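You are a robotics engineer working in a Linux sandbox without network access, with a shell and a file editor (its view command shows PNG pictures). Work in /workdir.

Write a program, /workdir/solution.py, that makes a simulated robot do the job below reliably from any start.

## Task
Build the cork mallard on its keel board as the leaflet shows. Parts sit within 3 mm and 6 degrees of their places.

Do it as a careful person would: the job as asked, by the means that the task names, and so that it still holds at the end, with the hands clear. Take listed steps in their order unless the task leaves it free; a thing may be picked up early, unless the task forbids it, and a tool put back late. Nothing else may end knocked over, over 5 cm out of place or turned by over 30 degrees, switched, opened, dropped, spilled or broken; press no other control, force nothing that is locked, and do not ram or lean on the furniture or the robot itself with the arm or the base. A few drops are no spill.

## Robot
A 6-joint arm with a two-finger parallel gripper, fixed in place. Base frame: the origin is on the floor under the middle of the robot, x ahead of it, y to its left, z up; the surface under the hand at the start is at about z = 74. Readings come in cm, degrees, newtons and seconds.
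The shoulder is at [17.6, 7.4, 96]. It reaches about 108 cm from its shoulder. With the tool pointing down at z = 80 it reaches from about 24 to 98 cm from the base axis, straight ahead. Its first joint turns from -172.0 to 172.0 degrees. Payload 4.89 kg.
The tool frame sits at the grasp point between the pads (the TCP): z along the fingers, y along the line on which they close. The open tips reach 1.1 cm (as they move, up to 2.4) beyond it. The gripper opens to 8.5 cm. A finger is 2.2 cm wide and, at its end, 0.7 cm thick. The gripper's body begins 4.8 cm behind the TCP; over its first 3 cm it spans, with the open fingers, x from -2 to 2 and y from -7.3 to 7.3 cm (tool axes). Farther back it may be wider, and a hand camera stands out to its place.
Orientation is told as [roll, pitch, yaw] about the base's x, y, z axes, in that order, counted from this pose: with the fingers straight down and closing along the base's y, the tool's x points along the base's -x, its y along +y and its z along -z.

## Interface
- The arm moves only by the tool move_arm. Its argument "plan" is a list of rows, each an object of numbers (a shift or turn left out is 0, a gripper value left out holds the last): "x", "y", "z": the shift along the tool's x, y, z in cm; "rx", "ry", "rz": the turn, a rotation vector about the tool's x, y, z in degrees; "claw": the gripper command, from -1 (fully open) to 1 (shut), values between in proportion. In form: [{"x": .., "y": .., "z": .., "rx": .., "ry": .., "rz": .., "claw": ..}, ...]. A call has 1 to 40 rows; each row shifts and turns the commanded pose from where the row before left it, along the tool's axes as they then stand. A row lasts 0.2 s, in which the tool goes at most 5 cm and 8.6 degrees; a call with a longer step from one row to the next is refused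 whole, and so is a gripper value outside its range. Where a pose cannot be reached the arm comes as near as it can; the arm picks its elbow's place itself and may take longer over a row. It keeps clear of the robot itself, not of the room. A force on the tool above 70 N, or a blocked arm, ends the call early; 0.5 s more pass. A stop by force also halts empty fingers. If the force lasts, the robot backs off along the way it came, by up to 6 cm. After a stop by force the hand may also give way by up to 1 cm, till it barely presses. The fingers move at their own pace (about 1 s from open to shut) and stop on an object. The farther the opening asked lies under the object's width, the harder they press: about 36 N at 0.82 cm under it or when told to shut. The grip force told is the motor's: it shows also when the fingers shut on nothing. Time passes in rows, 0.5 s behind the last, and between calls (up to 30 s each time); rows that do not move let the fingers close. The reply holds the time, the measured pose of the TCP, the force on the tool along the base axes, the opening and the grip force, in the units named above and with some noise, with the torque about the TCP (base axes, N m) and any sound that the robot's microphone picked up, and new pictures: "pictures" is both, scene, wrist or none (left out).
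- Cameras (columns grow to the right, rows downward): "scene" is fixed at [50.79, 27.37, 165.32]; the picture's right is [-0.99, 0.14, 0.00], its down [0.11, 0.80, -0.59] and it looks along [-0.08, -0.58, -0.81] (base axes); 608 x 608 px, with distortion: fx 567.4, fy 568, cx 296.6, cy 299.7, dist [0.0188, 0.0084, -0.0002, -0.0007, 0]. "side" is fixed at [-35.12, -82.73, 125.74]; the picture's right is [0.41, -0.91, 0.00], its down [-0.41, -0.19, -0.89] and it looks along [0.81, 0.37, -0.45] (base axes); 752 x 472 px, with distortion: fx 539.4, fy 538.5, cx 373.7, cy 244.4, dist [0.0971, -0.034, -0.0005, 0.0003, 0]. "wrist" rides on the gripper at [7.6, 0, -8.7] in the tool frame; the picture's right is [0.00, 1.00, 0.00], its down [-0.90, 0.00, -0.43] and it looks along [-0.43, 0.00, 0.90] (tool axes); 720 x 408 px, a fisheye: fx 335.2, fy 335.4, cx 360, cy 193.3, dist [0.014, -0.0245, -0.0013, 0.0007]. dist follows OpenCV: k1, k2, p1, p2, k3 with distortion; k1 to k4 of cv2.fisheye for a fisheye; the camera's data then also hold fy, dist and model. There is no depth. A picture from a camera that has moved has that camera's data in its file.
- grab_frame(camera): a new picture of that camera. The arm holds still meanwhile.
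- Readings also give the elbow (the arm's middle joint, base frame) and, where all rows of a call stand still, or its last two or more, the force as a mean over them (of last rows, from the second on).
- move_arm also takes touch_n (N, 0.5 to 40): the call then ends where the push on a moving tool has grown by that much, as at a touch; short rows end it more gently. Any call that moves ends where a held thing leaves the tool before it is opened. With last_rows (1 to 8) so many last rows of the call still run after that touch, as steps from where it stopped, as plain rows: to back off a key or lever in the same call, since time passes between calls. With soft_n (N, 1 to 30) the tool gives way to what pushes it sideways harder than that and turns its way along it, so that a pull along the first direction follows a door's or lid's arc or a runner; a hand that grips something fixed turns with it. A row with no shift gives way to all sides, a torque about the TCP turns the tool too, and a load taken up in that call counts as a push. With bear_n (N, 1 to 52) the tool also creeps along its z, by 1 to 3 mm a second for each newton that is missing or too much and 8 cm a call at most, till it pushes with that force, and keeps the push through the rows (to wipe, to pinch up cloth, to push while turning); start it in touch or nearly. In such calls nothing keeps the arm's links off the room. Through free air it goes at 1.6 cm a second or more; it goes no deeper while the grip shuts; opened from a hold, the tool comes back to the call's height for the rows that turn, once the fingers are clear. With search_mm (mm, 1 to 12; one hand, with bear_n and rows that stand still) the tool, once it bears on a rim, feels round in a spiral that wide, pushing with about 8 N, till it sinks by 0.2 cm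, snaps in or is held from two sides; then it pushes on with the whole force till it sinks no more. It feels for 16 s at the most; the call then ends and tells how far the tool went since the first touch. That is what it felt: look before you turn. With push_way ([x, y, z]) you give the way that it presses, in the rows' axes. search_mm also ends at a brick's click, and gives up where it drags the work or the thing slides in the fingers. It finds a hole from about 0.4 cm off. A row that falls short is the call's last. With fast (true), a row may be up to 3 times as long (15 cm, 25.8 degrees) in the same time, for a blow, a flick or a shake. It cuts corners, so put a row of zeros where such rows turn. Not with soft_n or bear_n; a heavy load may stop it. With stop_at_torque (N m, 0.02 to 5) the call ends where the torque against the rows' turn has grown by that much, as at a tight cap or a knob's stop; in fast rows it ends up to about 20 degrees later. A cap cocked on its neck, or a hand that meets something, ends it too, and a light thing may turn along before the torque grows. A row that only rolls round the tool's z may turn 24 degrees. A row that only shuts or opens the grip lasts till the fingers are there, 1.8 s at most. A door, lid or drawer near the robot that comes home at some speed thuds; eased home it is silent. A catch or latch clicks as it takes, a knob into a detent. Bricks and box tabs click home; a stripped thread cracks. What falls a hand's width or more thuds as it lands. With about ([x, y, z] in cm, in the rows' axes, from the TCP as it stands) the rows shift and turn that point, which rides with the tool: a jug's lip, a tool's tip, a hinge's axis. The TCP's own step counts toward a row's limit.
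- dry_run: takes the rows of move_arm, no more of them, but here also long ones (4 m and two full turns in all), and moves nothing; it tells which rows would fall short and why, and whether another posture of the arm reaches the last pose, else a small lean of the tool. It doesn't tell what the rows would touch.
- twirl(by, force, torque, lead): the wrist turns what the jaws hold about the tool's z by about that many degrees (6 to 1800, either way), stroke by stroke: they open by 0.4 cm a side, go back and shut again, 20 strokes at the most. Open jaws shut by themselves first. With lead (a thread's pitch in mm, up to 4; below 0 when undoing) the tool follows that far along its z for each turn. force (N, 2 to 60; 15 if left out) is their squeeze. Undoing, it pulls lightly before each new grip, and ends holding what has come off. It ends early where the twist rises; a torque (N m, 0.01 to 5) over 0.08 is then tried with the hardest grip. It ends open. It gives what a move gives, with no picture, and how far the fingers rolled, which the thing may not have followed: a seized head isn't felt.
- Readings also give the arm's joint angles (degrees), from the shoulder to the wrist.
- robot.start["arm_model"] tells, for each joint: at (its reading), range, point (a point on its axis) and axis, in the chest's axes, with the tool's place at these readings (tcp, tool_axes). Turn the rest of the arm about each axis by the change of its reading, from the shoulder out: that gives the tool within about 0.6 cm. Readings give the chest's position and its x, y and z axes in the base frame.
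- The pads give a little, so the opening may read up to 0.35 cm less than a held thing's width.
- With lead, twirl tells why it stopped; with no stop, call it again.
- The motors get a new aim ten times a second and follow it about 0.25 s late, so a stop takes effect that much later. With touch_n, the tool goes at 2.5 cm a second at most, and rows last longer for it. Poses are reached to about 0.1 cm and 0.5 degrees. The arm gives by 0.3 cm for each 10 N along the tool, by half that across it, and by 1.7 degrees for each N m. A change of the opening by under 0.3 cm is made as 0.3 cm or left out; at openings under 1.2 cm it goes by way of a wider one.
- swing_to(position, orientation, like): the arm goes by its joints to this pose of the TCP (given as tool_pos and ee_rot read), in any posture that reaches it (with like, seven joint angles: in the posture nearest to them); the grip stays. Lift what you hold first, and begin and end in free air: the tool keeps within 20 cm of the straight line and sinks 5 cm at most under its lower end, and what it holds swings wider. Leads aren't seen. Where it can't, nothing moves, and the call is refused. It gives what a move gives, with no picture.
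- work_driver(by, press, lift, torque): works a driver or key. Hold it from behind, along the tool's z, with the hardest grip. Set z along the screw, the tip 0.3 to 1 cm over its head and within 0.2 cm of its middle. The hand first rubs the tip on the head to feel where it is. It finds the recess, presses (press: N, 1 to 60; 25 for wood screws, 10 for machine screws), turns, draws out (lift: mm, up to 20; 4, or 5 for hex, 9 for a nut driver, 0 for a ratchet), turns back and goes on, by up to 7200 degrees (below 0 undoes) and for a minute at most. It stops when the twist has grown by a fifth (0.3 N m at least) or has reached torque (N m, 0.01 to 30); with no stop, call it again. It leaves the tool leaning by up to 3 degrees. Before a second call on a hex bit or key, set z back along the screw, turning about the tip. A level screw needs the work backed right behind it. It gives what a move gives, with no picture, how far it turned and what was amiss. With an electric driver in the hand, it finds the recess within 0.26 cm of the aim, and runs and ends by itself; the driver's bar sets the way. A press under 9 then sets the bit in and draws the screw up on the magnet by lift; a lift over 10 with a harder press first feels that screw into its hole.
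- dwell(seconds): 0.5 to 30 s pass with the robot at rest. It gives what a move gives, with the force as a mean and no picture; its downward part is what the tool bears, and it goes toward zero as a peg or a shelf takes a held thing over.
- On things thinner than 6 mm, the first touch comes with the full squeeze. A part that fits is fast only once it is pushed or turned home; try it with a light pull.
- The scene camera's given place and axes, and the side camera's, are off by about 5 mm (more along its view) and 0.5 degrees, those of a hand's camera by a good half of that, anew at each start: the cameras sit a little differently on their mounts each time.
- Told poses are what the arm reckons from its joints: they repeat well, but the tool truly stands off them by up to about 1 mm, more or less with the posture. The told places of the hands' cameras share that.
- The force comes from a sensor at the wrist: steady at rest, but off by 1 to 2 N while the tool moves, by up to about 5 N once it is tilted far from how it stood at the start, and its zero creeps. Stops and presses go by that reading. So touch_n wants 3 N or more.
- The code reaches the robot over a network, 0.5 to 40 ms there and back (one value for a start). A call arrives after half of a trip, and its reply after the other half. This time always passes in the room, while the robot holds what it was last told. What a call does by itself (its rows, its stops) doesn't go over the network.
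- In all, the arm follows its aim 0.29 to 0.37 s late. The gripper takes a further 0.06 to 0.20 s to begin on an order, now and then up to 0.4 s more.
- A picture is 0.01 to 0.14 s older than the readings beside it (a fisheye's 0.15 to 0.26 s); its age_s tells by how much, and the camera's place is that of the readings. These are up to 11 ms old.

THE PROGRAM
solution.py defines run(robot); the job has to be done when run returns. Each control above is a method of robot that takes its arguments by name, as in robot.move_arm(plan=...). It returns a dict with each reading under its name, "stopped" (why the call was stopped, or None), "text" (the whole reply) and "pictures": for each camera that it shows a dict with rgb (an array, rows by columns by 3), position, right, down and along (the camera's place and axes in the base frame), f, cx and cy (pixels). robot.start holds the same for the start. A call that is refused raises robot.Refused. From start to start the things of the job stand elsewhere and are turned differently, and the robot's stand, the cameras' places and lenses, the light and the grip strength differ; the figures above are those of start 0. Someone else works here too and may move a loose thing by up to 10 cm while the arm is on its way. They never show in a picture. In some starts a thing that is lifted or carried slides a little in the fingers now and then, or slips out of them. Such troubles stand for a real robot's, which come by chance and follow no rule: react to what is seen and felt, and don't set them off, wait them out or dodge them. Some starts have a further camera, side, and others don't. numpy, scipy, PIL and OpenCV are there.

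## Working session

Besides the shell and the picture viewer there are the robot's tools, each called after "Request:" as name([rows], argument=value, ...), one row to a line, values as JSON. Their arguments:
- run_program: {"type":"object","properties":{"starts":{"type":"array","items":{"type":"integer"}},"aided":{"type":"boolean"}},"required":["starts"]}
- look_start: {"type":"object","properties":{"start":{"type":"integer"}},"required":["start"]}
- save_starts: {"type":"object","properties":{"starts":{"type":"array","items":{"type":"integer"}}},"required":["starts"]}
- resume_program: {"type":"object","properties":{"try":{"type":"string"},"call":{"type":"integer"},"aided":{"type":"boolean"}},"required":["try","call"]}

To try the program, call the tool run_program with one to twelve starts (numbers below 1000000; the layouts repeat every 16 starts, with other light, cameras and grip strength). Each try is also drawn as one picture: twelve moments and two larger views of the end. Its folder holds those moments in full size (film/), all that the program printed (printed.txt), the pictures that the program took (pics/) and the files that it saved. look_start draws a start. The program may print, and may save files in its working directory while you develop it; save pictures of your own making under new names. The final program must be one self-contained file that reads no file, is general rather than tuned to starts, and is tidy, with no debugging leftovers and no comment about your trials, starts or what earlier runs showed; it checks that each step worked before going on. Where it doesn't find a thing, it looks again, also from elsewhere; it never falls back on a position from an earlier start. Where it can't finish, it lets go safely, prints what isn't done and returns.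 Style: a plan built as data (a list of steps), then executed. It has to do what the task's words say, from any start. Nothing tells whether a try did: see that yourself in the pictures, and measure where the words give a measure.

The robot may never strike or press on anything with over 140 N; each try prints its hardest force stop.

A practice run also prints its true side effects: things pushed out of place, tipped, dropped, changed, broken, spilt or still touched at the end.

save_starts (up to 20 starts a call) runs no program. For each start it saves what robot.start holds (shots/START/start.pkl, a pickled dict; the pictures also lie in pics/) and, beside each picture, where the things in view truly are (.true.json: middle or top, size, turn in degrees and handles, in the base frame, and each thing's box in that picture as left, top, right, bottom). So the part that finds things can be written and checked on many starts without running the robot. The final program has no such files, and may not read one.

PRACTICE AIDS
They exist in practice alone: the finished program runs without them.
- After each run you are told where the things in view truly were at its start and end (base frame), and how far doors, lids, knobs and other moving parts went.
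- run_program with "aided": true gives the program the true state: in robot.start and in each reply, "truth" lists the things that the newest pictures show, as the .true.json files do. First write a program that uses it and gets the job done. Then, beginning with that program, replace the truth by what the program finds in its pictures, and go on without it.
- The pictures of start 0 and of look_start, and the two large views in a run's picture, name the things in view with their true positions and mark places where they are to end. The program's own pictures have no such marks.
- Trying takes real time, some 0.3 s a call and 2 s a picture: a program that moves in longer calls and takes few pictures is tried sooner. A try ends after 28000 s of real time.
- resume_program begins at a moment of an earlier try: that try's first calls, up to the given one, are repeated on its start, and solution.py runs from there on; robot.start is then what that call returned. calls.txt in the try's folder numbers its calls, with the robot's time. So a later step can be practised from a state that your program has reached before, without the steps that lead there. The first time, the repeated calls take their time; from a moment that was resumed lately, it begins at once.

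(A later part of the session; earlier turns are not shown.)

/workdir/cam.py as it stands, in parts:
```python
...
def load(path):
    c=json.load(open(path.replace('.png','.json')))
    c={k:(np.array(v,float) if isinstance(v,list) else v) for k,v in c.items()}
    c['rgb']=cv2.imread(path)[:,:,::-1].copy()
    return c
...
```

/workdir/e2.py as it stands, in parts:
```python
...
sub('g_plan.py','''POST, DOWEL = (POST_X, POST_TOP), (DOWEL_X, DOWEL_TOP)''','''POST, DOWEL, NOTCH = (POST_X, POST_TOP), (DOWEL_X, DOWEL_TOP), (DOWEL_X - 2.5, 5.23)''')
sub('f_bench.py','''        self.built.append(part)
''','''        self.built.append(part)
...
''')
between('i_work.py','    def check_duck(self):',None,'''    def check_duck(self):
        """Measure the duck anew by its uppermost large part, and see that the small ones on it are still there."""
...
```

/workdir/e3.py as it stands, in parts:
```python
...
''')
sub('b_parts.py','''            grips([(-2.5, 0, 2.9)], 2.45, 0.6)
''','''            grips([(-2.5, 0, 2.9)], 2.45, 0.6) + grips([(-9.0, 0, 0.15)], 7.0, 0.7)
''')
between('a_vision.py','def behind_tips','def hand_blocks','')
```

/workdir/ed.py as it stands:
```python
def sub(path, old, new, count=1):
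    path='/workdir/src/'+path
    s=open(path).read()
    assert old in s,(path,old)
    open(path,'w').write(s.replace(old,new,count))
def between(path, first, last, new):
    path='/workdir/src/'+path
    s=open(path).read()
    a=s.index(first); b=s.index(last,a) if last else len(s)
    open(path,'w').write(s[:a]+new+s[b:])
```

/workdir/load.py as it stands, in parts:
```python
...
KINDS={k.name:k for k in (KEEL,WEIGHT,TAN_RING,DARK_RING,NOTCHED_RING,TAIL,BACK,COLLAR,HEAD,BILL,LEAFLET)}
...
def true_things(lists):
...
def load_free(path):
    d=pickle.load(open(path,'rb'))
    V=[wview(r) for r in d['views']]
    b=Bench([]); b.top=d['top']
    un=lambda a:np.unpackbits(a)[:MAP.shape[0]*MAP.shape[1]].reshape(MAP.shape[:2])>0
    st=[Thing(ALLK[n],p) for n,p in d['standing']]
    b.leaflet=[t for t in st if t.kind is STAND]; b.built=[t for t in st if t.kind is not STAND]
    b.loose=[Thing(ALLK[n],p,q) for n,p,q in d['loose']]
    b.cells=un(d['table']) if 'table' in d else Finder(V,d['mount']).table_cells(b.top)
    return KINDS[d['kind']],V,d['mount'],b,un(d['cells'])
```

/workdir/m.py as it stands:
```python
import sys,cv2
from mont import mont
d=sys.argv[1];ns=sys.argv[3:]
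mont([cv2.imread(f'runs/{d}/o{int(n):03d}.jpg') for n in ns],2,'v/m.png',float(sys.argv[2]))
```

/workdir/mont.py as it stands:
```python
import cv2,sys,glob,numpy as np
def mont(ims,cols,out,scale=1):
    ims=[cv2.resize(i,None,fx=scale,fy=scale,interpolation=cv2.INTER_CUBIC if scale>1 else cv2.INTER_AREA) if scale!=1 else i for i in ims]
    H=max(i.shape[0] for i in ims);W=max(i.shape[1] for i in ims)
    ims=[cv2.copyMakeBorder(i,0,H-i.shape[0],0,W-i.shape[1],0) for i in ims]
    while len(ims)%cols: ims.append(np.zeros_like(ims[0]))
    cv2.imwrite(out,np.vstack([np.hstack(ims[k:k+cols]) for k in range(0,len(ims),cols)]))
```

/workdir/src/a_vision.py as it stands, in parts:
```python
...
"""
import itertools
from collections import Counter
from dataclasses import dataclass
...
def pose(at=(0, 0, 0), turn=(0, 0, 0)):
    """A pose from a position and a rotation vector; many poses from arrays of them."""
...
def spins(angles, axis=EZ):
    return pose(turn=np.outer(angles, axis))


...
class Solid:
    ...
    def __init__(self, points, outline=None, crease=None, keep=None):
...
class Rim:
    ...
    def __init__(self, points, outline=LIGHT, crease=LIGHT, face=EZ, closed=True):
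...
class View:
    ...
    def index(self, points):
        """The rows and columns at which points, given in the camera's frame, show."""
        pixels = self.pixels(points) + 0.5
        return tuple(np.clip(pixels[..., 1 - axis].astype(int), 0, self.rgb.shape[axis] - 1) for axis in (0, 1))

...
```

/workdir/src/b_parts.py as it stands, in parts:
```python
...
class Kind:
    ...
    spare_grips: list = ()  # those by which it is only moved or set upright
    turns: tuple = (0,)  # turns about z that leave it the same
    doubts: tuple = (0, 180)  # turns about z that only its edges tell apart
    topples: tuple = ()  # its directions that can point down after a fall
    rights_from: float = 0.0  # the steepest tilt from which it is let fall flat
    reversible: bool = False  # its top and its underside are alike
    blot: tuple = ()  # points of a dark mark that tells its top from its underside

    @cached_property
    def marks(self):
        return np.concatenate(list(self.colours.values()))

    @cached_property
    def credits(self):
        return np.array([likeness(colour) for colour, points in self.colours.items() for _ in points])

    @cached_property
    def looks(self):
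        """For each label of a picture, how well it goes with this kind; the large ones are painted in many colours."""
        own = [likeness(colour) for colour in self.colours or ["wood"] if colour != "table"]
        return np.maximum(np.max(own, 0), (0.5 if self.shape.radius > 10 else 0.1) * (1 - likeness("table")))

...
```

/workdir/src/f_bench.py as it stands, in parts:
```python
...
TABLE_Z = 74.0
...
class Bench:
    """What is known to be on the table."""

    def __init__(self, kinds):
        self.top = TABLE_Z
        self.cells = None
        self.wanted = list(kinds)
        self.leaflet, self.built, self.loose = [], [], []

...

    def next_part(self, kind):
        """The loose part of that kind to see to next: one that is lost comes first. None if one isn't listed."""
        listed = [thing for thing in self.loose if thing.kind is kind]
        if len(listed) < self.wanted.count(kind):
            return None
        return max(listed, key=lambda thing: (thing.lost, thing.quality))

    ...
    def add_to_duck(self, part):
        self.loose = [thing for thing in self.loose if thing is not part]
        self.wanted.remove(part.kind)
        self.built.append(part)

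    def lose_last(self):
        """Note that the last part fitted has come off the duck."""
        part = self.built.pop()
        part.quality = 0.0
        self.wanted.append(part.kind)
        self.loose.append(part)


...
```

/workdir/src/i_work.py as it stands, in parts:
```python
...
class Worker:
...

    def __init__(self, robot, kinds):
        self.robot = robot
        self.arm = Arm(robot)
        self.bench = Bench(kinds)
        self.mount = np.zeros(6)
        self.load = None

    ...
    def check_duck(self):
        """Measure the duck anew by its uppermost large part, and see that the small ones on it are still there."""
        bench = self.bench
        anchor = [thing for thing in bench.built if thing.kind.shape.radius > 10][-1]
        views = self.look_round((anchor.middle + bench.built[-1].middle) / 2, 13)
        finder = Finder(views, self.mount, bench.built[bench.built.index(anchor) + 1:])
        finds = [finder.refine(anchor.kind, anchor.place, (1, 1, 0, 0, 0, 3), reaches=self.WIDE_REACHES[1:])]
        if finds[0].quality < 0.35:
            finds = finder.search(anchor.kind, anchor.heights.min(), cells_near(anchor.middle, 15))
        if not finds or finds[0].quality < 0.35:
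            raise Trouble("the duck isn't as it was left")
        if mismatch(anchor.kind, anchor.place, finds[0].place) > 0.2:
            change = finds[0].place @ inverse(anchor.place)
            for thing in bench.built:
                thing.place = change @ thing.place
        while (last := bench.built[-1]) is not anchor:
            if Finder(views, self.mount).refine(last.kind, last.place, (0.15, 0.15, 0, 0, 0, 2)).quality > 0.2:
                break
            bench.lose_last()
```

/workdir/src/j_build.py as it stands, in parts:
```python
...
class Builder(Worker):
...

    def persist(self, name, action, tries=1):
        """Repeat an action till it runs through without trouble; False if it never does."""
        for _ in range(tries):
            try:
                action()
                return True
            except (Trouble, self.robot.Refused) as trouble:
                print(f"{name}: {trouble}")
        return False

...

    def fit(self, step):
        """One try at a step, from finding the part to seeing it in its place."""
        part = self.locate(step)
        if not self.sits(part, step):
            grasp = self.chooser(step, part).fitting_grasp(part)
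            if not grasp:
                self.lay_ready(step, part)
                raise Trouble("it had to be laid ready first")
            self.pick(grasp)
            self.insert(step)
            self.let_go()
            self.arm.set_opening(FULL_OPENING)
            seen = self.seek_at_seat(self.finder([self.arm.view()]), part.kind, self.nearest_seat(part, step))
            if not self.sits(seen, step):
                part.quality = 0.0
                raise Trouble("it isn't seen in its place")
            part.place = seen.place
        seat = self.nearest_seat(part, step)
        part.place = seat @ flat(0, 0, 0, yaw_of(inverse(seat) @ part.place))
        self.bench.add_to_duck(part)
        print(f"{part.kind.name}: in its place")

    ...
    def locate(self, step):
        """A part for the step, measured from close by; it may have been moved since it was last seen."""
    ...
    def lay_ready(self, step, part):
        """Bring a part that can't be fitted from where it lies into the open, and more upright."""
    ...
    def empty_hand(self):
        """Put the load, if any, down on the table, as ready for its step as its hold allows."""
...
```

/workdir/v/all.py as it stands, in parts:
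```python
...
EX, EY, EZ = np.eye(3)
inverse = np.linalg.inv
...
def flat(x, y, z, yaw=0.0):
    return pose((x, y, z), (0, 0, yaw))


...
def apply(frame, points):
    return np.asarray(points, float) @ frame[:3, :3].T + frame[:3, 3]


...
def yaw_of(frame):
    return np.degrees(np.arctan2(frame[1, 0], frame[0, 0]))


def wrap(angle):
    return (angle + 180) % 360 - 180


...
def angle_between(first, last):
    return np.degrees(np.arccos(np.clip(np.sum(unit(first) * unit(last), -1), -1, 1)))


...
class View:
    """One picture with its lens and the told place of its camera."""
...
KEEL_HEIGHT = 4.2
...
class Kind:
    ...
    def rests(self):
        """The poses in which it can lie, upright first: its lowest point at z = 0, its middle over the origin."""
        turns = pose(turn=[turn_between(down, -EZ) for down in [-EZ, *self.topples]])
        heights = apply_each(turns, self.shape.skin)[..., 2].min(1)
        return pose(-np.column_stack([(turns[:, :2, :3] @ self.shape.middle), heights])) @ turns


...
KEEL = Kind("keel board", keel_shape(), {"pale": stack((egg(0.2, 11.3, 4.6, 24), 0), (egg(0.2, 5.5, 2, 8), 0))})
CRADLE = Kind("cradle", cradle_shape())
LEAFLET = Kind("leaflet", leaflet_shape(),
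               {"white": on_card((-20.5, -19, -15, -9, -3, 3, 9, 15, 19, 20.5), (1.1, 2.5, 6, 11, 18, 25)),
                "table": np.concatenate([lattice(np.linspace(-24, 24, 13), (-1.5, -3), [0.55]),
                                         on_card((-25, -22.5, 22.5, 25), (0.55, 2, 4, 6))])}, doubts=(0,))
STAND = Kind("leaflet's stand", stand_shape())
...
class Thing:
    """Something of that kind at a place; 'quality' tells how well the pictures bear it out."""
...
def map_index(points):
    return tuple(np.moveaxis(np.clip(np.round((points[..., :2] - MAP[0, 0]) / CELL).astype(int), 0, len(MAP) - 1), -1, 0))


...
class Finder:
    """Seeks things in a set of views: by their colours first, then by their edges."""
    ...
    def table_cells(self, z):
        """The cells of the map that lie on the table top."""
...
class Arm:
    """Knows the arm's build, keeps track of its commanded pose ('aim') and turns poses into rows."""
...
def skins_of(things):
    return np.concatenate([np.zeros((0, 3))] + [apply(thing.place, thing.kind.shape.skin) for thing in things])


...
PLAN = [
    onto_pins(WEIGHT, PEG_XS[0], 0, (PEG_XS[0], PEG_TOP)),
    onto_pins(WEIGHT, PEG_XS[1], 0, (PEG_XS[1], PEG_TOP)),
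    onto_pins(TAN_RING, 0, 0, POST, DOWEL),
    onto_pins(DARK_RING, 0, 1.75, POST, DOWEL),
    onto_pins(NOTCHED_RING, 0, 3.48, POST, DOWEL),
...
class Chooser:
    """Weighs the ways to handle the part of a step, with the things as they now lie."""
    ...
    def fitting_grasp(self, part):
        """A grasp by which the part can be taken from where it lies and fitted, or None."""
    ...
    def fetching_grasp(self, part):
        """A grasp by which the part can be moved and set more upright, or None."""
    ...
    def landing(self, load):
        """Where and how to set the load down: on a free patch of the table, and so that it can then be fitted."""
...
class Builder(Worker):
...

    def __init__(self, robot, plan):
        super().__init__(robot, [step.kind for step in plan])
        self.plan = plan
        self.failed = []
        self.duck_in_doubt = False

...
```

```bash
cd /workdir && python m.py runs/017_start11 0.6 82 83 84 89 90 105
```

```text
[ WARN:0@0.009] global loadsave.cpp:275 findDecoder imread_('runs/runs/017_start11/o082.jpg'): can't open/read file: check file path/integrity
[ WARN:0@0.009] global loadsave.cpp:275 findDecoder imread_('runs/runs/017_start11/o083.jpg'): can't open/read file: check file path/integrity
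[ WARN:0@0.009] global loadsave.cpp:275 findDecoder imread_('runs/runs/017_start11/o084.jpg'): can't open/read file: check file path/integrity
[ WARN:0@0.009] global loadsave.cpp:275 findDecoder imread_('runs/runs/017_start11/o089.jpg'): can't open/read file: check file path/integrity
[ WARN:0@0.009] global loadsave.cpp:275 findDecoder imread_('runs/runs/017_start11/o090.jpg'): can't open/read file: check file path/integrity
[ WARN:0@0.009] global loadsave.cpp:275 findDecoder imread_('runs/runs/017_start11/o105.jpg'): can't open/read file: check file path/integrity
Traceback (most recent call last):
  File "/workdir/m.py", line 4, in <module>
    mont([cv2.imread(f'runs/{d}/o{int(n):03d}.jpg') for n in ns],2,'v/m.png',float(sys.argv[2]))
    ~~~~^^^^^^^^^^^^^^^^^^^^^^^^^^^^^^^^^^^^^^^^^^^^^^^^^^^^^^^^^^^^^^^^^^^^^^^^^^^^^^^^^^^^^^^^
  File "/workdir/mont.py", line 3, in mont
    ims=[cv2.resize(i,None,fx=scale,fy=scale,interpolation=cv2.INTER_CUBIC if scale>1 else cv2.INTER_AREA) if scale!=1 else i for i in ims]
         ~~~~~~~~~~^^^^^^^^^^^^^^^^^^^^^^^^^^^^^^^^^^^^^^^^^^^^^^^^^^^^^^^^^^^^^^^^^^^^^^^^^^^^^^^^^^^^^^^
cv2.error: OpenCV(4.12.0) /io/opencv/modules/imgproc/src/resize.cpp:4208: error: (-215:Assertion failed) !ssize.empty() in function 'resize'
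```

View /workdir/v/m.png

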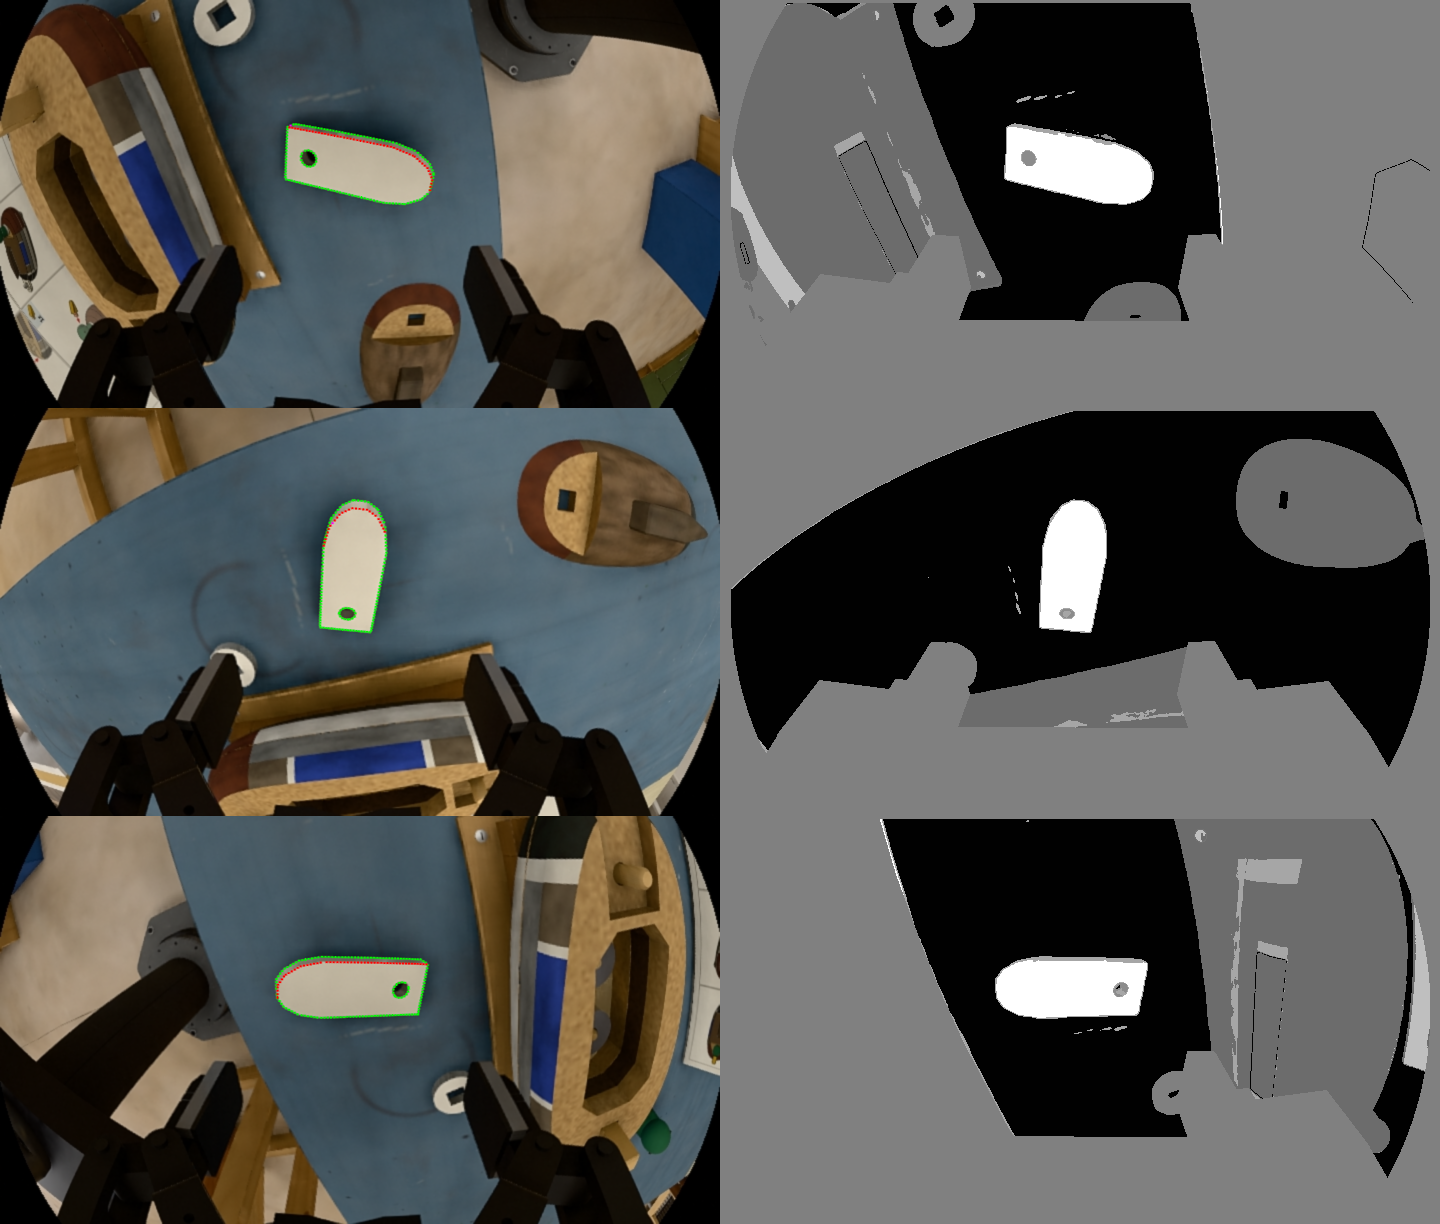

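```bash
cd /workdir && python m.py 017_start11 0.6 80 84 87 105 && awk '/^== bill/{f=1} f' runs/017_start38/printed.txt | cut -c1-190 | grep -v "refine" | head -50
```

```text
== bill cpu 27
    fitting_grasp 1.1s None 
    fetching_grasp 4.3s None 
      m 11 t470 [78.12, -47.56, 83.6] [0.1, 0.1, 0.1] d[ 0.03  0.01 -0.04] [0.1 0.1 0.1] F[ 0.5  0.1 -0.1] w8.51   
      m 22 t476 [78.1, -47.58, 83.57] [0.1, -0.1, 120.1] d[ 0.01 -0.01 -0.07] [0.  0.1 0.1] F[ 0.2 -0.3 -0.5] w8.51   
      m 31 t484 [78.09, -47.6, 88.66] [-0.2, 0.0, -90.1] d[ 0.   -0.03  0.02] [ 0.   0.2 -0.1] F[ 0.35 -0.13 -0.25] w8.51   
    HUNT2 bill 2.1s low-0.0 ['q0.90 [ 78.03 -47.59  74.86] yaw-120 tilt2', 'q0.60 [ 78.08 -47.52  74.42] yaw-119 tilt158'] o87
    fitting_grasp 1.1s None 
    fetching_grasp 1.4s cost3.96 lean7 [ 78.22 -47.7   76.27] grip [1.2  0.27 2.37] [ -7.1  -7.1 -89.8]
      m  2 t492 [78.08, -47.6, 88.66] [-0.2, 0.0, -90.1] d[-0.01 -0.03  0.02] [ 0.   0.2 -0.1] F[ 0.36 -0.23 -0.17] w7.04   
      m 21 t496 [78.6, -48.0, 80.25] [-0.7, -6.8, 150.2] d[-0.01 -0.02  0.01] [ 0.  -0.1  0.1] F[-0.4 -0.3 -0.5] w7.04   
      m 10 t499 [78.26, -47.71, 76.34] [-0.7, -6.8, 150.2] d[ 0.04 -0.01  0.07] [ 0.  -0.1  0.1] F[0.3 0.6 0. ] w7.04 {'touch_n': 6}  
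      m  2 t501 [78.54, -47.51, 77.27] [-0.2, -6.3, 150.2] d[0.32 0.19 1.  ] [-0.7 -0.2  0.2] F[1.46 3.29 6.6 ] w3.9   
      m  2 t505 [78.59, -47.69, 77.6] [-0.1, -6.2, 150.3] d[0.37 0.01 1.33] [-0.8 -0.3  0.3] F[0.62 0.05 1.04] w7.04   
      m  5 t506 [78.8, -48.11, 82.27] [-0.4, -6.9, 149.8] d[-0.    0.    0.04] [-0.2  0.2 -0.3] F[ 0.6  0.1 -0.7] w7.04   
bill: the fingers didn't close on it
== bill cpu 38
      m  4 t508 [78.02, -47.55, 93.03] [0.1, -0.1, 149.8] d[-0.01  0.04  0.06] [-0.   0.1 -0.2] F[-0.5 -0.1 -0.3] w7.04   
      m  2 t510 [78.03, -47.56, 93.03] [0.1, -0.1, 149.8] d[0.   0.03 0.06] [-0.   0.1 -0.2] F[-0.21 -0.11 -0.33] w8.51   
      m 12 t514 [78.04, -47.6, 93.02] [0.2, -0.1, -120.0] d[ 0.01 -0.01  0.05] [-0.2 -0.1  0. ] F[-0.3  0.2 -0.5] w8.51   
      m 12 t518 [78.05, -47.6, 93.02] [0.1, 0.0, -30.1] d[ 0.02 -0.01  0.05] [ 0.1 -0.1 -0.1] F[-0.3  0.2 -0.3] w8.51   
    HUNT3 bill 2.2s low-0.0 ['q0.82 [ 77.68 -48.22  74.82] yaw-119 tilt0', 'q0.65 [ 77.71 -48.14  74.27] yaw-118 tilt163'] o92
    fitting_grasp 1.1s None 
    fetching_grasp 4.5s None 
      m  4 t529 [77.65, -48.2, 83.71] [0.1, 0.0, -30.2] d[-0.03  0.02  0.06] [ 0.1 -0.1 -0.2] F[ 0.   0.  -0.3] w8.51   
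      m 24 t536 [77.7, -48.22, 83.69] [0.0, 0.0, -179.9] d[ 0.02 -0.    0.04] [0.  0.  0.1] F[-0.4  0.4  0.2] w8.51   
      m 35 t545 [77.7, -48.24, 88.73] [-0.1, 0.1, 59.9] d[ 0.02 -0.02  0.08] [-0.1 -0.  -0.1] F[-0.17  0.09 -0.42] w8.51   
    HUNT4 bill 2.0s low0.0 ['q0.89 [ 77.68 -48.24  74.87] yaw-118 tilt2', 'q0.60 [ 77.73 -48.14  74.29] yaw-119 tilt166'] o95
    fitting_grasp 0.9s None 
    fetching_grasp 4.6s None 
    fetching_grasp 4.8s None 
bill: there is no room to take it
== bill cpu 60
    fitting_grasp 0.9s None 
    fetching_grasp 4.7s None 
      m 13 t568 [77.69, -48.21, 83.75] [-0.1, 0.1, 0.0] d[0.01 0.03 0.06] [-0.1  0.1  0. ] F[ 0.4  0.2 -0.4] w8.51   
      m 20 t574 [77.71, -48.21, 83.76] [-0.2, -0.1, 120.1] d[0.03 0.03 0.07] [ 0.2 -0.1  0.1] F[ 0.1  0.3 -0.6] w8.51   
      m 31 t582 [77.7, -48.2, 88.73] [0.0, -0.2, -90.2] d[0.02 0.04 0.04] [-0.2  0.  -0.2] F[-0.14 -0.38 -0.46] w8.51   
    HUNT5 bill 2.1s low-0.0 ['q0.89 [ 77.66 -48.23  74.84] yaw-119 tilt3', 'q0.63 [ 77.72 -48.16  74.35] yaw-119 tilt161'] o98
    fitting_grasp 1.0s None 
    fetching_grasp 2.2s cost3.85 lean6 [ 77.84 -48.33  76.24] grip [1.2  0.27 2.36] [ -7.1  -7.1 -89.8]
      m  2 t590 [77.7, -48.2, 88.73] [0.0, -0.2, -90.2] d[0.02 0.04 0.04] [-0.2  0.  -0.2] F[-0.18 -0.51 -0.35] w7.04   
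      m 21 t595 [78.18, -48.56, 80.23] [-0.3, -6.4, 150.9] d[-0.05  0.01  0.01] [-0.1 -0.   0.2] F[-0.2  0.4 -0.9] w7.04   
      m  9 t598 [77.85, -48.34, 76.26] [-0.3, -6.4, 150.9] d[ 0.01 -0.01  0.02] [-0.1 -0.   0.2] F[-0.3 -0.5 -0.5] w7.04 {'touch_n': 6}  
      m  2 t600 [77.85, -48.34, 76.28] [-0.3, -6.4, 150.9] d[ 0.01 -0.01  0.04] [-0.1 -0.   0.2] F[-0.33 -0.38 -0.51] w5.47   
    gauge s0.77/0.85 change [-0.05  0.03  0.01] [-0.  -0.  -0.3] bias [-0.02 -0.01  0.02] [-2.   0.1 -0.1] o101
    landing 1.0s cost1.13 lean9 [ 87.8  -37.73  76.24] 
      m 29 t608 [87.78, -37.7, 80.23] [0.0, -9.2, -60.3] d[-0.02  0.03 -0.01] [-0.2 -0.1 -0.2] F[-1.1 -0.3 -0.3] w5.47   
      m  4 t610 [87.76, -37.72, 77.21] [0.0, -9.2, -60.3] d[-0.04  0.01 -0.03] [-0.2 -0.1 -0.2] F[-0.6  0.6  0. ] w5.47 {'touch_n': 6}  
      m  5 t612 [87.77, -37.7, 76.31] [0.0, -9.2, -60.3] d[-0.03  0.03  0.07] [-0.2 -0.1 -0.2] F[0.  0.2 1.6] w5.47 {'touch_n': 4}  
```

View /workdir/v/m.png

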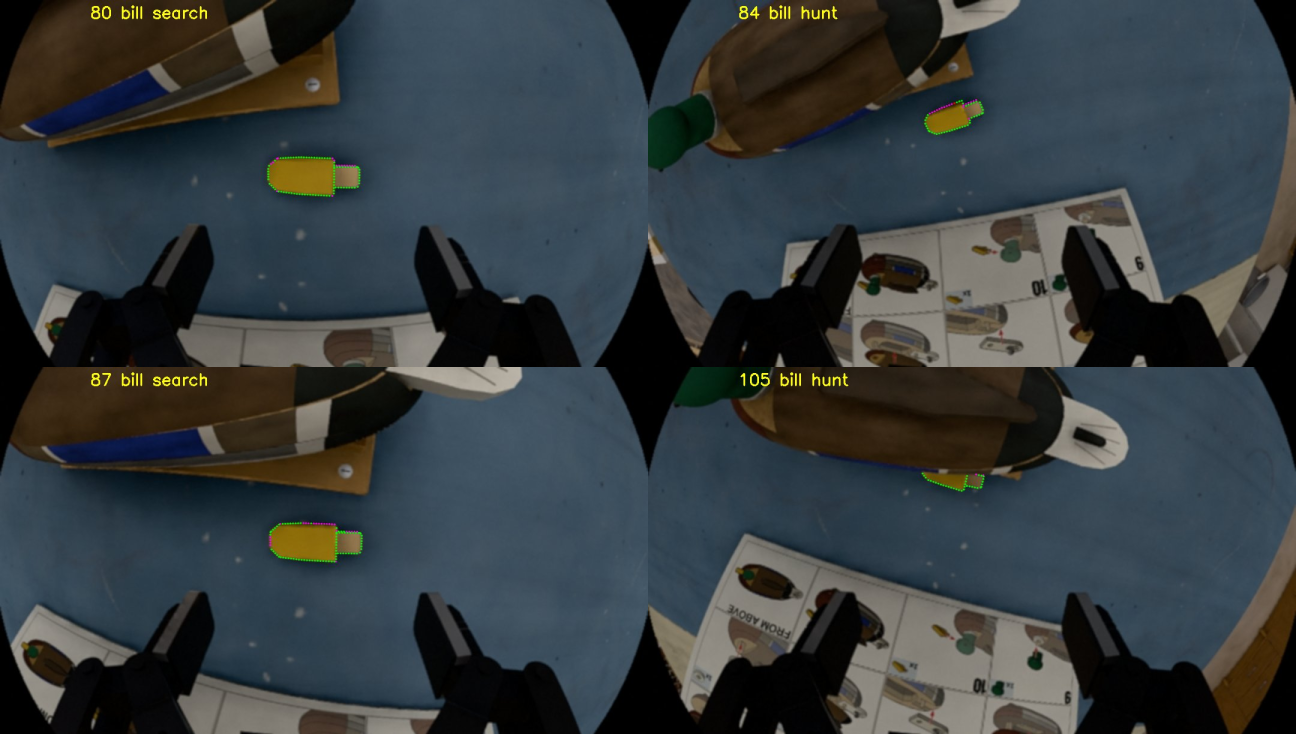

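```bash
cd /workdir && cat > p1.py <<'EOF'
from ed import *
sub('a_vision.py','import itertools\n','import copy\nimport itertools\n')
between('f_bench.py','    def __init__(self, kinds):','    def next_part(','''    def __init__(self, plan):
        self.plan = plan
        self.top = TABLE_Z
        self.cells = None
        self.leaflet, self.built, self.loose = [], [], []

    @property
    def standing(self):
        return self.leaflet + self.built

    @property
    def steps_left(self):
        return self.plan[sum(thing.kind not in (CRADLE, KEEL) for thing in self.built):]

    @property
    def wanted(self):
        return [step.kind for step in self.steps_left]

    def step_for(self, kind):
        return self.steps_left[self.wanted.index(kind)]

    def seats(self, step):
        """The poses in which the step's part is in its place."""
        bases = [thing.place for thing in self.built if thing.kind is step.onto] or self.seats(self.step_for(step.onto))
        return bases[0] @ pose(step.seat) @ spins(step.kind.turns)

    def when_due(self, kind):
        """This bench with the duck as high as it will be when a part of that kind is due."""
        later = copy.copy(self)
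        earlier_steps = self.steps_left[:self.wanted.index(kind)]
        later.built = self.built + [Thing(step.kind, self.seats(step)[0]) for step in earlier_steps]
        return later

''')
sub('f_bench.py','''        self.wanted.remove(part.kind)
''','')
sub('f_bench.py','''        self.wanted.append(part.kind)
''','')
sub('i_work.py','''    def __init__(self, robot, kinds):''','''    def __init__(self, robot, plan):''')
sub('i_work.py','Bench(kinds)','Bench(plan)')
EOF
python p1.py; cat g1.py | head -30; grep -n "steps_left\|\.plan\|wanted" src/*.py dev.py drop.py mkshim.py load.py | grep -v "^src/f_bench"
```

```text
from load import *
class R: pass
def rig(start):
    r=R(); r.start=pickle.load(open(f'shots/{start}/start.pkl','rb')); return Arm(r)
def show(arm,b,part):
    step=next(s for s in PLAN if s.kind is part.kind)
    c=Chooser(arm,b,step,[part],[]); t=time.time()
    g=None
    if g: print('fits',round(g.cost,2)); return None
    g=c.fetching_grasp(part)
    if not g: print(f'NO GRASP {time.time()-t:.1f}s'); return None
    l=c.landing(g.load)
    print(f'grasp {time.time()-t:.1f}s cost{g.cost:.1f} lean{angle_between(g.tool[:3,2],-EZ):.0f} w{g.load.width} at{inverse(g.load.hold)[:3,3]}','landing',l and f'cost{l.cost:.1f} lean{angle_between(l.tool[:3,2],-EZ):.0f} heldtilt{Thing(part.kind,l.tool@g.load.hold).tilt:.0f} resttilt{Thing(part.kind,l.place).tilt:.0f} {l.place[:3,3]}')
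    return l and l.place
if __name__=='__main__':
  for f,st in (('011_start6/free01',6),('011_start1/free04',1)):
    kind,V,mount,b,cells=load_free('runs/'+f+'.pkl')
    part=Hunt(kind,V,mount,b).search(cells)[0]; b.loose=[t for t in b.loose if t.kind is not kind]+[part]
    show(rig(st),b,part)
  arm=rig(1); b.loose=[]; Chooser.can_fit=lambda s,l:True
  for kind in dict.fromkeys(s.kind for s in PLAN):
    for down,rest in zip(kind.topples,kind.rests[1:]):
      for yaw in (120,):
        part=Thing(kind,flat(68,-20,b.top,yaw)@rest,1); b.loose=[part]
        print(kind.name,np.round(down,2),end=': '); show(arm,b,part)
src/a_vision.py:103:        self.planes = np.unique(hull.equations.round(5), axis=0)
src/a_vision.py:126:        return points @ self.planes[:, :3].T + self.planes[:, 3]
src/a_vision.py:134:        rate = (points - eye) @ self.planes[:, :3].T
src/a_vision.py:185:            found.append(np.hstack([points, solid.planes[solid.heights(points).argmax(1), :3]]))
src/i_work.py:89:        bench.take_in(best_first([thing for kind in dict.fromkeys(bench.wanted) if kind is not but
src/j_build.py:16:        self.plan = plan
src/j_build.py:21:    def steps_left(self):
src/j_build.py:22:        return self.plan[len(self.plan) - len(self.bench.wanted):]
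src/j_build.py:38:            while self.steps_left and tries[len(self.steps_left)] < self.TRIES:
src/j_build.py:39:                tries[len(self.steps_left)] += 1
src/j_build.py:40:                self.persist(self.steps_left[0].kind.name, self.try_next_step)
src/j_build.py:54:        self.fit(self.steps_left[0])
src/j_build.py:212:        landing = self.chooser(self.steps_left[0], part).landing(self.load)
src/j_build.py:281:        wanted = seat @ pose(-self.offset(step, seat, point)[0] * step.way)
src/j_build.py:286:            self.move(wanted @ inverse(self.held) @ self.arm.aim, step=0.3, touch_n=6)
src/j_build.py:324:    left = [step.kind.name for step in builder.steps_left]
mkshim.py:18:    for t in b.built[2:]: b.wanted.remove(t.kind)
```

```bash
cd /workdir && cat > p1.py <<'EOF'
from ed import *
between('j_build.py','    def __init__(self, robot, plan):','    def persist(','''    def __init__(self, robot, plan):
        super().__init__(robot, plan)
        self.failed = []
        self.duck_in_doubt = False

''')
between('j_build.py','    def persist(','    def fit(self, step):','''    def persist(self, name, tries, action, *arguments):
        """Repeat an action till it runs through without trouble; False if it never does."""
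        for _ in range(tries):
            try:
                action(*arguments)
                return True
            except (Trouble, self.robot.Refused) as trouble:
                print(f"{name}: {trouble}")
        return False

    def carry_out(self):
        """Do the steps in their order, as far as they can be done, and leave the hand empty and clear."""
        bench, tries = self.bench, Counter()
        if self.persist("finding the kit", 3, self.get_bearings):
            for step in bench.steps_left:
                self.persist(step.kind.name, 5, self.plan_ahead, step)
            while bench.steps_left and tries[len(bench.steps_left)] < self.TRIES:
                tries[len(bench.steps_left)] += 1
                self.persist(bench.steps_left[0].kind.name, 1, self.try_next_step)
        if not self.persist("letting go", 3, self.empty_hand) and self.load:
            self.persist("letting go", 1, self.lower_and_let_go)
        self.persist("clearing away", 2, self.stand_clear)

    def chooser(self, step, *movable):
        return Chooser(self.arm, self.bench, step, movable, self.failed)

    def chooser_when_due(self, step, *movable):
        return Chooser(self.arm, self.bench.when_due(step.kind), step, movable, self.failed)

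    def plan_ahead(self, step):
        """Move a small part away now, if the duck beside it will be too high to take it by the time that it is due."""
        def hemmed_in(part):
            return not self.chooser_when_due(step, *self.bench.loose).fitting_grasp(part)

        self.empty_hand()
        guess = self.bench.next_part(step.kind)
        if guess and not step.kind.large and (guess.lost or hemmed_in(guess)) and hemmed_in(part := self.locate(step)):
            self.lay_ready(step, part)

    def try_next_step(self):
        """Put right what the last try has left, and try the next step."""
        self.empty_hand()
        if self.duck_in_doubt:
            self.check_duck()
            self.duck_in_doubt = False
        self.fit(self.bench.steps_left[0])

''')
sub('j_build.py','self.chooser(self.steps_left[0], part).landing','self.chooser_when_due(self.bench.step_for(part.kind), part).landing')
sub('j_build.py','builder.steps_left','builder.bench.steps_left')
sub('b_parts.py','''    @cached_property
    def marks(self):''','''    @property
    def large(self):
        return self.shape.radius > 10

    @cached_property
    def marks(self):''')
sub('b_parts.py','(0.5 if self.shape.radius > 10 else 0.1)','(0.5 if self.large else 0.1)')
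sub('i_work.py','thing.kind.shape.radius > 10','thing.kind.large')
EOF
python p1.py; sed -i '/b.wanted.remove/d' mkshim.py; sed -i 's/b=Bench(\[\])/b=Bench(PLAN)/' load.py; tail -25 dev.py; cat drop.py | head -60; ls shots/3 shots/3/pics; cat t9.py | head -30
```

```text
    def outer(self, *a, **k):
        t = _time.process_time(); r = inner(self, *a, **k)
        t = _time.process_time() - t
        if name.endswith('grasp') and not _state.get('landing') or name == 'landing':
            print(f'    {name} {t:.1f}s', r and f'cost{r.cost:.2f} lean{angle_between(r.tool[:3,2],-EZ):.0f} {r.tool[:3,3]}', r and name != 'landing' and 'grip ' + _P(inverse(r.load.hold) @ DOWN) or '')
        return r
    setattr(cls, name, outer)
for _n in ('fitting_grasp', 'fetching_grasp'): _traced(Chooser, _n)
_landing = Chooser.landing
def landing(self, load):
    _state['landing'] = True
    try: return _landing(self, load)
    finally: _state['landing'] = False
Chooser.landing = landing; _traced(Chooser, 'landing')
_init = Builder.__init__
def init(self, *a):
    _init(self, *a); _state['builder'] = self
Builder.__init__ = init
_run = run
def run(robot):
    _run(robot)
    b = _state['builder']
    if len(b.bench.built) > 1:
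        K = b.bench.built[1].place
        print('KEEL', *np.round([*K[:3, 3], yaw_of(K)], 2), 'clock', b.arm.reading['clock'], 'cpu', round(_time.process_time() - _T0))


# ======== practice only: let parts go on the way, to rehearse the recoveries
import inspect as _inspect
_travel = Worker.travel
_dropped = {}
def travel(self, target):
    if self.load and _inspect.stack()[1].function == 'insert':
        key = len(self.bench.built)
        rng = _state.setdefault('rng', np.random.default_rng(int(abs(self.robot.start['tool_pos'][0] * 100) + self.robot.start['pictures']['scene']['rgb'].sum() % 1000)))
        if _dropped.get(key, 0) < DROPS.get(self.load.part.kind.name, 0):
            _dropped[key] = _dropped.get(key, 0) + 1
            arm = self.arm
            stops = [arm.aim] + self.room().route(arm.aim, target, arm.opening, self.load, 3.0)
            poses = [t for a, b in zip(stops, stops[1:]) for t in arm.between(a, b, 3.0) + [b]]
            cut = int(rng.integers(int(len(poses) * EARLIEST), len(poses)))
            rows = (poses + [poses[-1]] * 3)[:cut + 2]
            if len(rows) > 40:
                arm.follow(rows[:-40]); rows = rows[-40:]; self.watch_load()
            path = [arm.aim] + rows
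            steps = [inverse(a) @ b for a, b in zip(path, path[1:])]
            wide = float(np.clip(1 - 2 * (self.load.width + 1.0) / FULL_OPENING, -1, 1))
            plan = [dict(zip(("x", "y", "z", "rx", "ry", "rz", "claw"), np.round([*s[:3, 3], *turn_of(s), wide if i >= len(steps) - 2 else 1], 5).tolist())) for i, s in enumerate(steps)]
            arm.read(self.robot.move_arm(plan=plan)); arm.aim = arm.tool; arm.claw = wide
            held = Thing(self.load.part.kind, path[-3] @ self.load.hold)
            print(f'DROP {held.kind.name} row {cut}/{len(poses)} at {held.middle} keel-frame {apply(inverse(self.bench.built[1].place), held.middle)}')
            arm.rest(); arm.set_opening(0)
            self.watch_load()
    return _travel(self, target)
Worker.travel = travel
DROPS = {k.kind.name: 1 for k in PLAN}
EARLIEST = 0.5
Builder.TRIES = 10
shots/3:
pics
start.pkl

shots/3/pics:
000_scene.json
000_scene.png
000_scene.true.json
000_side.json
000_side.png
000_side.true.json
000_wrist.json
000_wrist.png
000_wrist.true.json
from load import *
ims=[]
for f in ('016_start8/free02','016_start8/free32','016_start8/free33','012_start10/free13'):
    kind,V,mount,b,cells=load_free('runs/'+f+'.pkl')
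    r=Hunt(kind,V,mount,b).search(cells)
    for v in V:
        c=crop(v,mount,r[0],[],r=60,S=2)
        pts=apply(inverse(v.camera(mount))@r[0].place,lattice((-5.7,-3.8),(0,),(1,3)))
        cc=v.pixels(apply(inverse(v.camera(mount)),r[0].middle)).astype(int)
        for p in v.pixels(pts):
            for im in c: cv2.circle(im,tuple(int(x) for x in (p-cc)*2+120),2,(0,0,255),-1)
        ims+=c
mont(ims,6,'v/m.png',1)
```

```bash
cd /workdir && cat > t11.py <<'EOF'
from load import *
import json
class R: pass
def layout(start):
    r=R(); r.start=pickle.load(open(f'shots/{start}/start.pkl','rb')); arm=Arm(r)
    L=[json.load(open(f)) for f in glob.glob(f'shots/{start}/pics/*.true.json')]
    T=true_things([l if isinstance(l,list) else l['things'] for l in L])
    b=Bench(PLAN)
    f=Finder([View(r.start['pictures']['scene'])],np.zeros(6)); b.cells=f.table_cells(74)
    keel=[t for t in T if t.kind is KEEL]
    if not keel: return None
    b.built=[Thing(CRADLE,keel[0].place),Thing(KEEL,keel[0].place)]
    b.leaflet=[Thing(STAND,t.place) for t in T if t.kind is LEAFLET]
    b.loose=[t for t in T if t.kind not in (KEEL,LEAFLET)]
    for t in b.loose:
        t.quality=1; t.place[2,3]-=t.kind.shape.low[2]
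    return arm,b
def gd(g): return g and f'cost{g.cost:.1f} lean{angle_between(g.tool[:3,2],-EZ):.0f} w{g.load.width} roll{np.degrees(np.arcsin(g.tool[2,1])):.0f}'
if __name__=='__main__':
  for s in map(int,sys.argv[1:]):
    L=layout(s)
    if not L: print(s,'no keel'); continue
    arm,b=L
    out=[]
    for step in PLAN[1:]:
        part=b.next_part(step.kind)
        if not part: out.append(step.kind.name+' unseen'); continue
        if not Chooser(arm,b.when_due(step.kind),step,b.loose,[]).fitting_grasp(part):
            g=Chooser(arm,b,step,[part],[]).fetching_grasp(part)
            l=g and Chooser(arm,b.when_due(step.kind),step,[part],[]).landing(g.load)
            out.append(f'{step.kind.name} hemmed at {apply(inverse(b.built[1].place),part.middle)[:2]} now: {gd(g)} landing {l and l.place[:2,3]}')
    print(s,len(b.leaflet),out,flush=True)
EOF
(timeout 550 python t11.py 0 1 2 3 4 5 6 7 > v/a.txt 2>&1 &  timeout 550 python t11.py 8 9 10 11 12 13 14 15 > v/b.txt 2>&1; wait); cat v/a.txt v/b.txt
```

```text
0 0 []
1 no keel
2 0 []
3 0 []
4 no keel
5 0 ['mallard head hemmed at [25.97 26.93] now: cost4.8 lean27 w5.48 roll0 landing [ 57.41 -28.66]', 'bill hemmed at [-9.11  9.93] now: cost0.0 lean0 w2.1 roll0 landing [ 59.05 -29.61]']
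6 no keel
7 no keel
8 no keel
9 0 []
10 no keel
11 0 ['bill hemmed at [-9.98  9.62] now: cost0.5 lean0 w2.05 roll0 landing [ 46.61 -60.05]']
12 no keel
13 0 []
14 no keel
15 0 []
```

```bash
cd /workdir && ls runs/01[0-7]_start*/free01.pkl | tr '\n' ' '; cat > t12.py <<'EOF'
from load import *
from t11 import gd,R
def rig(start):
    r=R(); r.start=pickle.load(open(f'shots/{start%16}/start.pkl','rb')); return Arm(r)
def bench(f):
    kind,V,mount,b,cells=load_free(f); b.built=b.built[:2]; b.loose=[]
    return rig(int(f.split('start')[1].split('/')[0])),b
def place(b,kind,rng,zone):
    while True:
        p=b.built[1].place@flat(rng.uniform(*zone[0]),rng.uniform(*zone[1]),-KEEL_HEIGHT,rng.uniform(0,360))@kind.rests[0]
        t=Thing(kind,p,1)
        sk=skins_of([t]); 
        if KDTree(skins_of(b.standing)[:,:2][skins_of(b.standing)[:,2]<b.top+6]).query(sk[:,:2])[0].min()>1.5 and b.cells[map_index(sk)].all(): return t
if __name__=='__main__':
    kind={k.name.split()[-1]:k for k in KINDS.values() if k is not KEEL}[sys.argv[1]]; rng=np.random.default_rng(int(sys.argv[2]))
    fs=[f for f in sorted(glob.glob('runs/01[27]_start*/free01.pkl'))]
    for i in range(int(sys.argv[3])):
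        f=fs[rng.integers(len(fs))]; arm,b=bench(f)
        t=place(b,kind,rng,((-18,18),(7,19))); b.loose=[t]; step=b.step_for(kind)
        d=f"{f.split('/')[1]} at {apply(inverse(b.built[1].place),t.middle)[:2].round(1)} yaw{wrap(yaw_of(t.place)-yaw_of(b.built[1].place)):.0f}"
        later=Chooser(arm,b.when_due(kind),step,b.loose,[])
        if later.fitting_grasp(t): continue
        g=Chooser(arm,b,step,[t],[]).fetching_grasp(t)
        print(i,d,'now:',gd(g),'| later:',gd(later.fetching_grasp(t)),flush=True)
EOF
(timeout 550 python t12.py bill 1 60 > v/a.txt 2>&1 &  timeout 550 python t12.py collar 2 60 > v/b.txt 2>&1; wait); cat v/a.txt; echo; cat v/b.txt
```

```text
runs/010_start0/free01.pkl runs/010_start2/free01.pkl runs/011_start1/free01.pkl runs/011_start6/free01.pkl runs/012_start10/free01.pkl runs/012_start4/free01.pkl runs/012_start7/free01.pkl runs/012_start8/free01.pkl runs/013_start7/free01.pkl runs/014_start7/free01.pkl runs/015_start4/free01.pkl runs/016_start8/free01.pkl runs/017_start11/free01.pkl runs/017_start14/free01.pkl runs/017_start32/free01.pkl runs/017_start33/free01.pkl runs/017_start34/free01.pkl runs/017_start35/free01.pkl runs/017_start37/free01.pkl runs/017_start38/free01.pkl 7 017_start38 at [-12.2  18.6] yaw-174 now: cost6.5 lean18 w5.43 roll0 | later: cost9.6 lean15 w2.1 roll15
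37 017_start14 at [-2.1  9.5] yaw-34 now: cost2.3 lean9 w2.05 roll0 | later: cost8.2 lean36 w2.05 roll0
40 017_start38 at [-13.4   9.7] yaw-158 now: cost0.0 lean0 w2.1 roll0 | later: cost2.0 lean0 w5.43 roll0
48 012_start10 at [-11.7   9.3] yaw-167 now: cost0.0 lean0 w2.1 roll0 | later: cost4.7 lean8 w2.1 roll-8

26 012_start4 at [ 4.3 11.6] yaw161 now: cost0.0 lean0 w3.92 roll0 | later: cost0.2 lean0 w3.92 roll0
```

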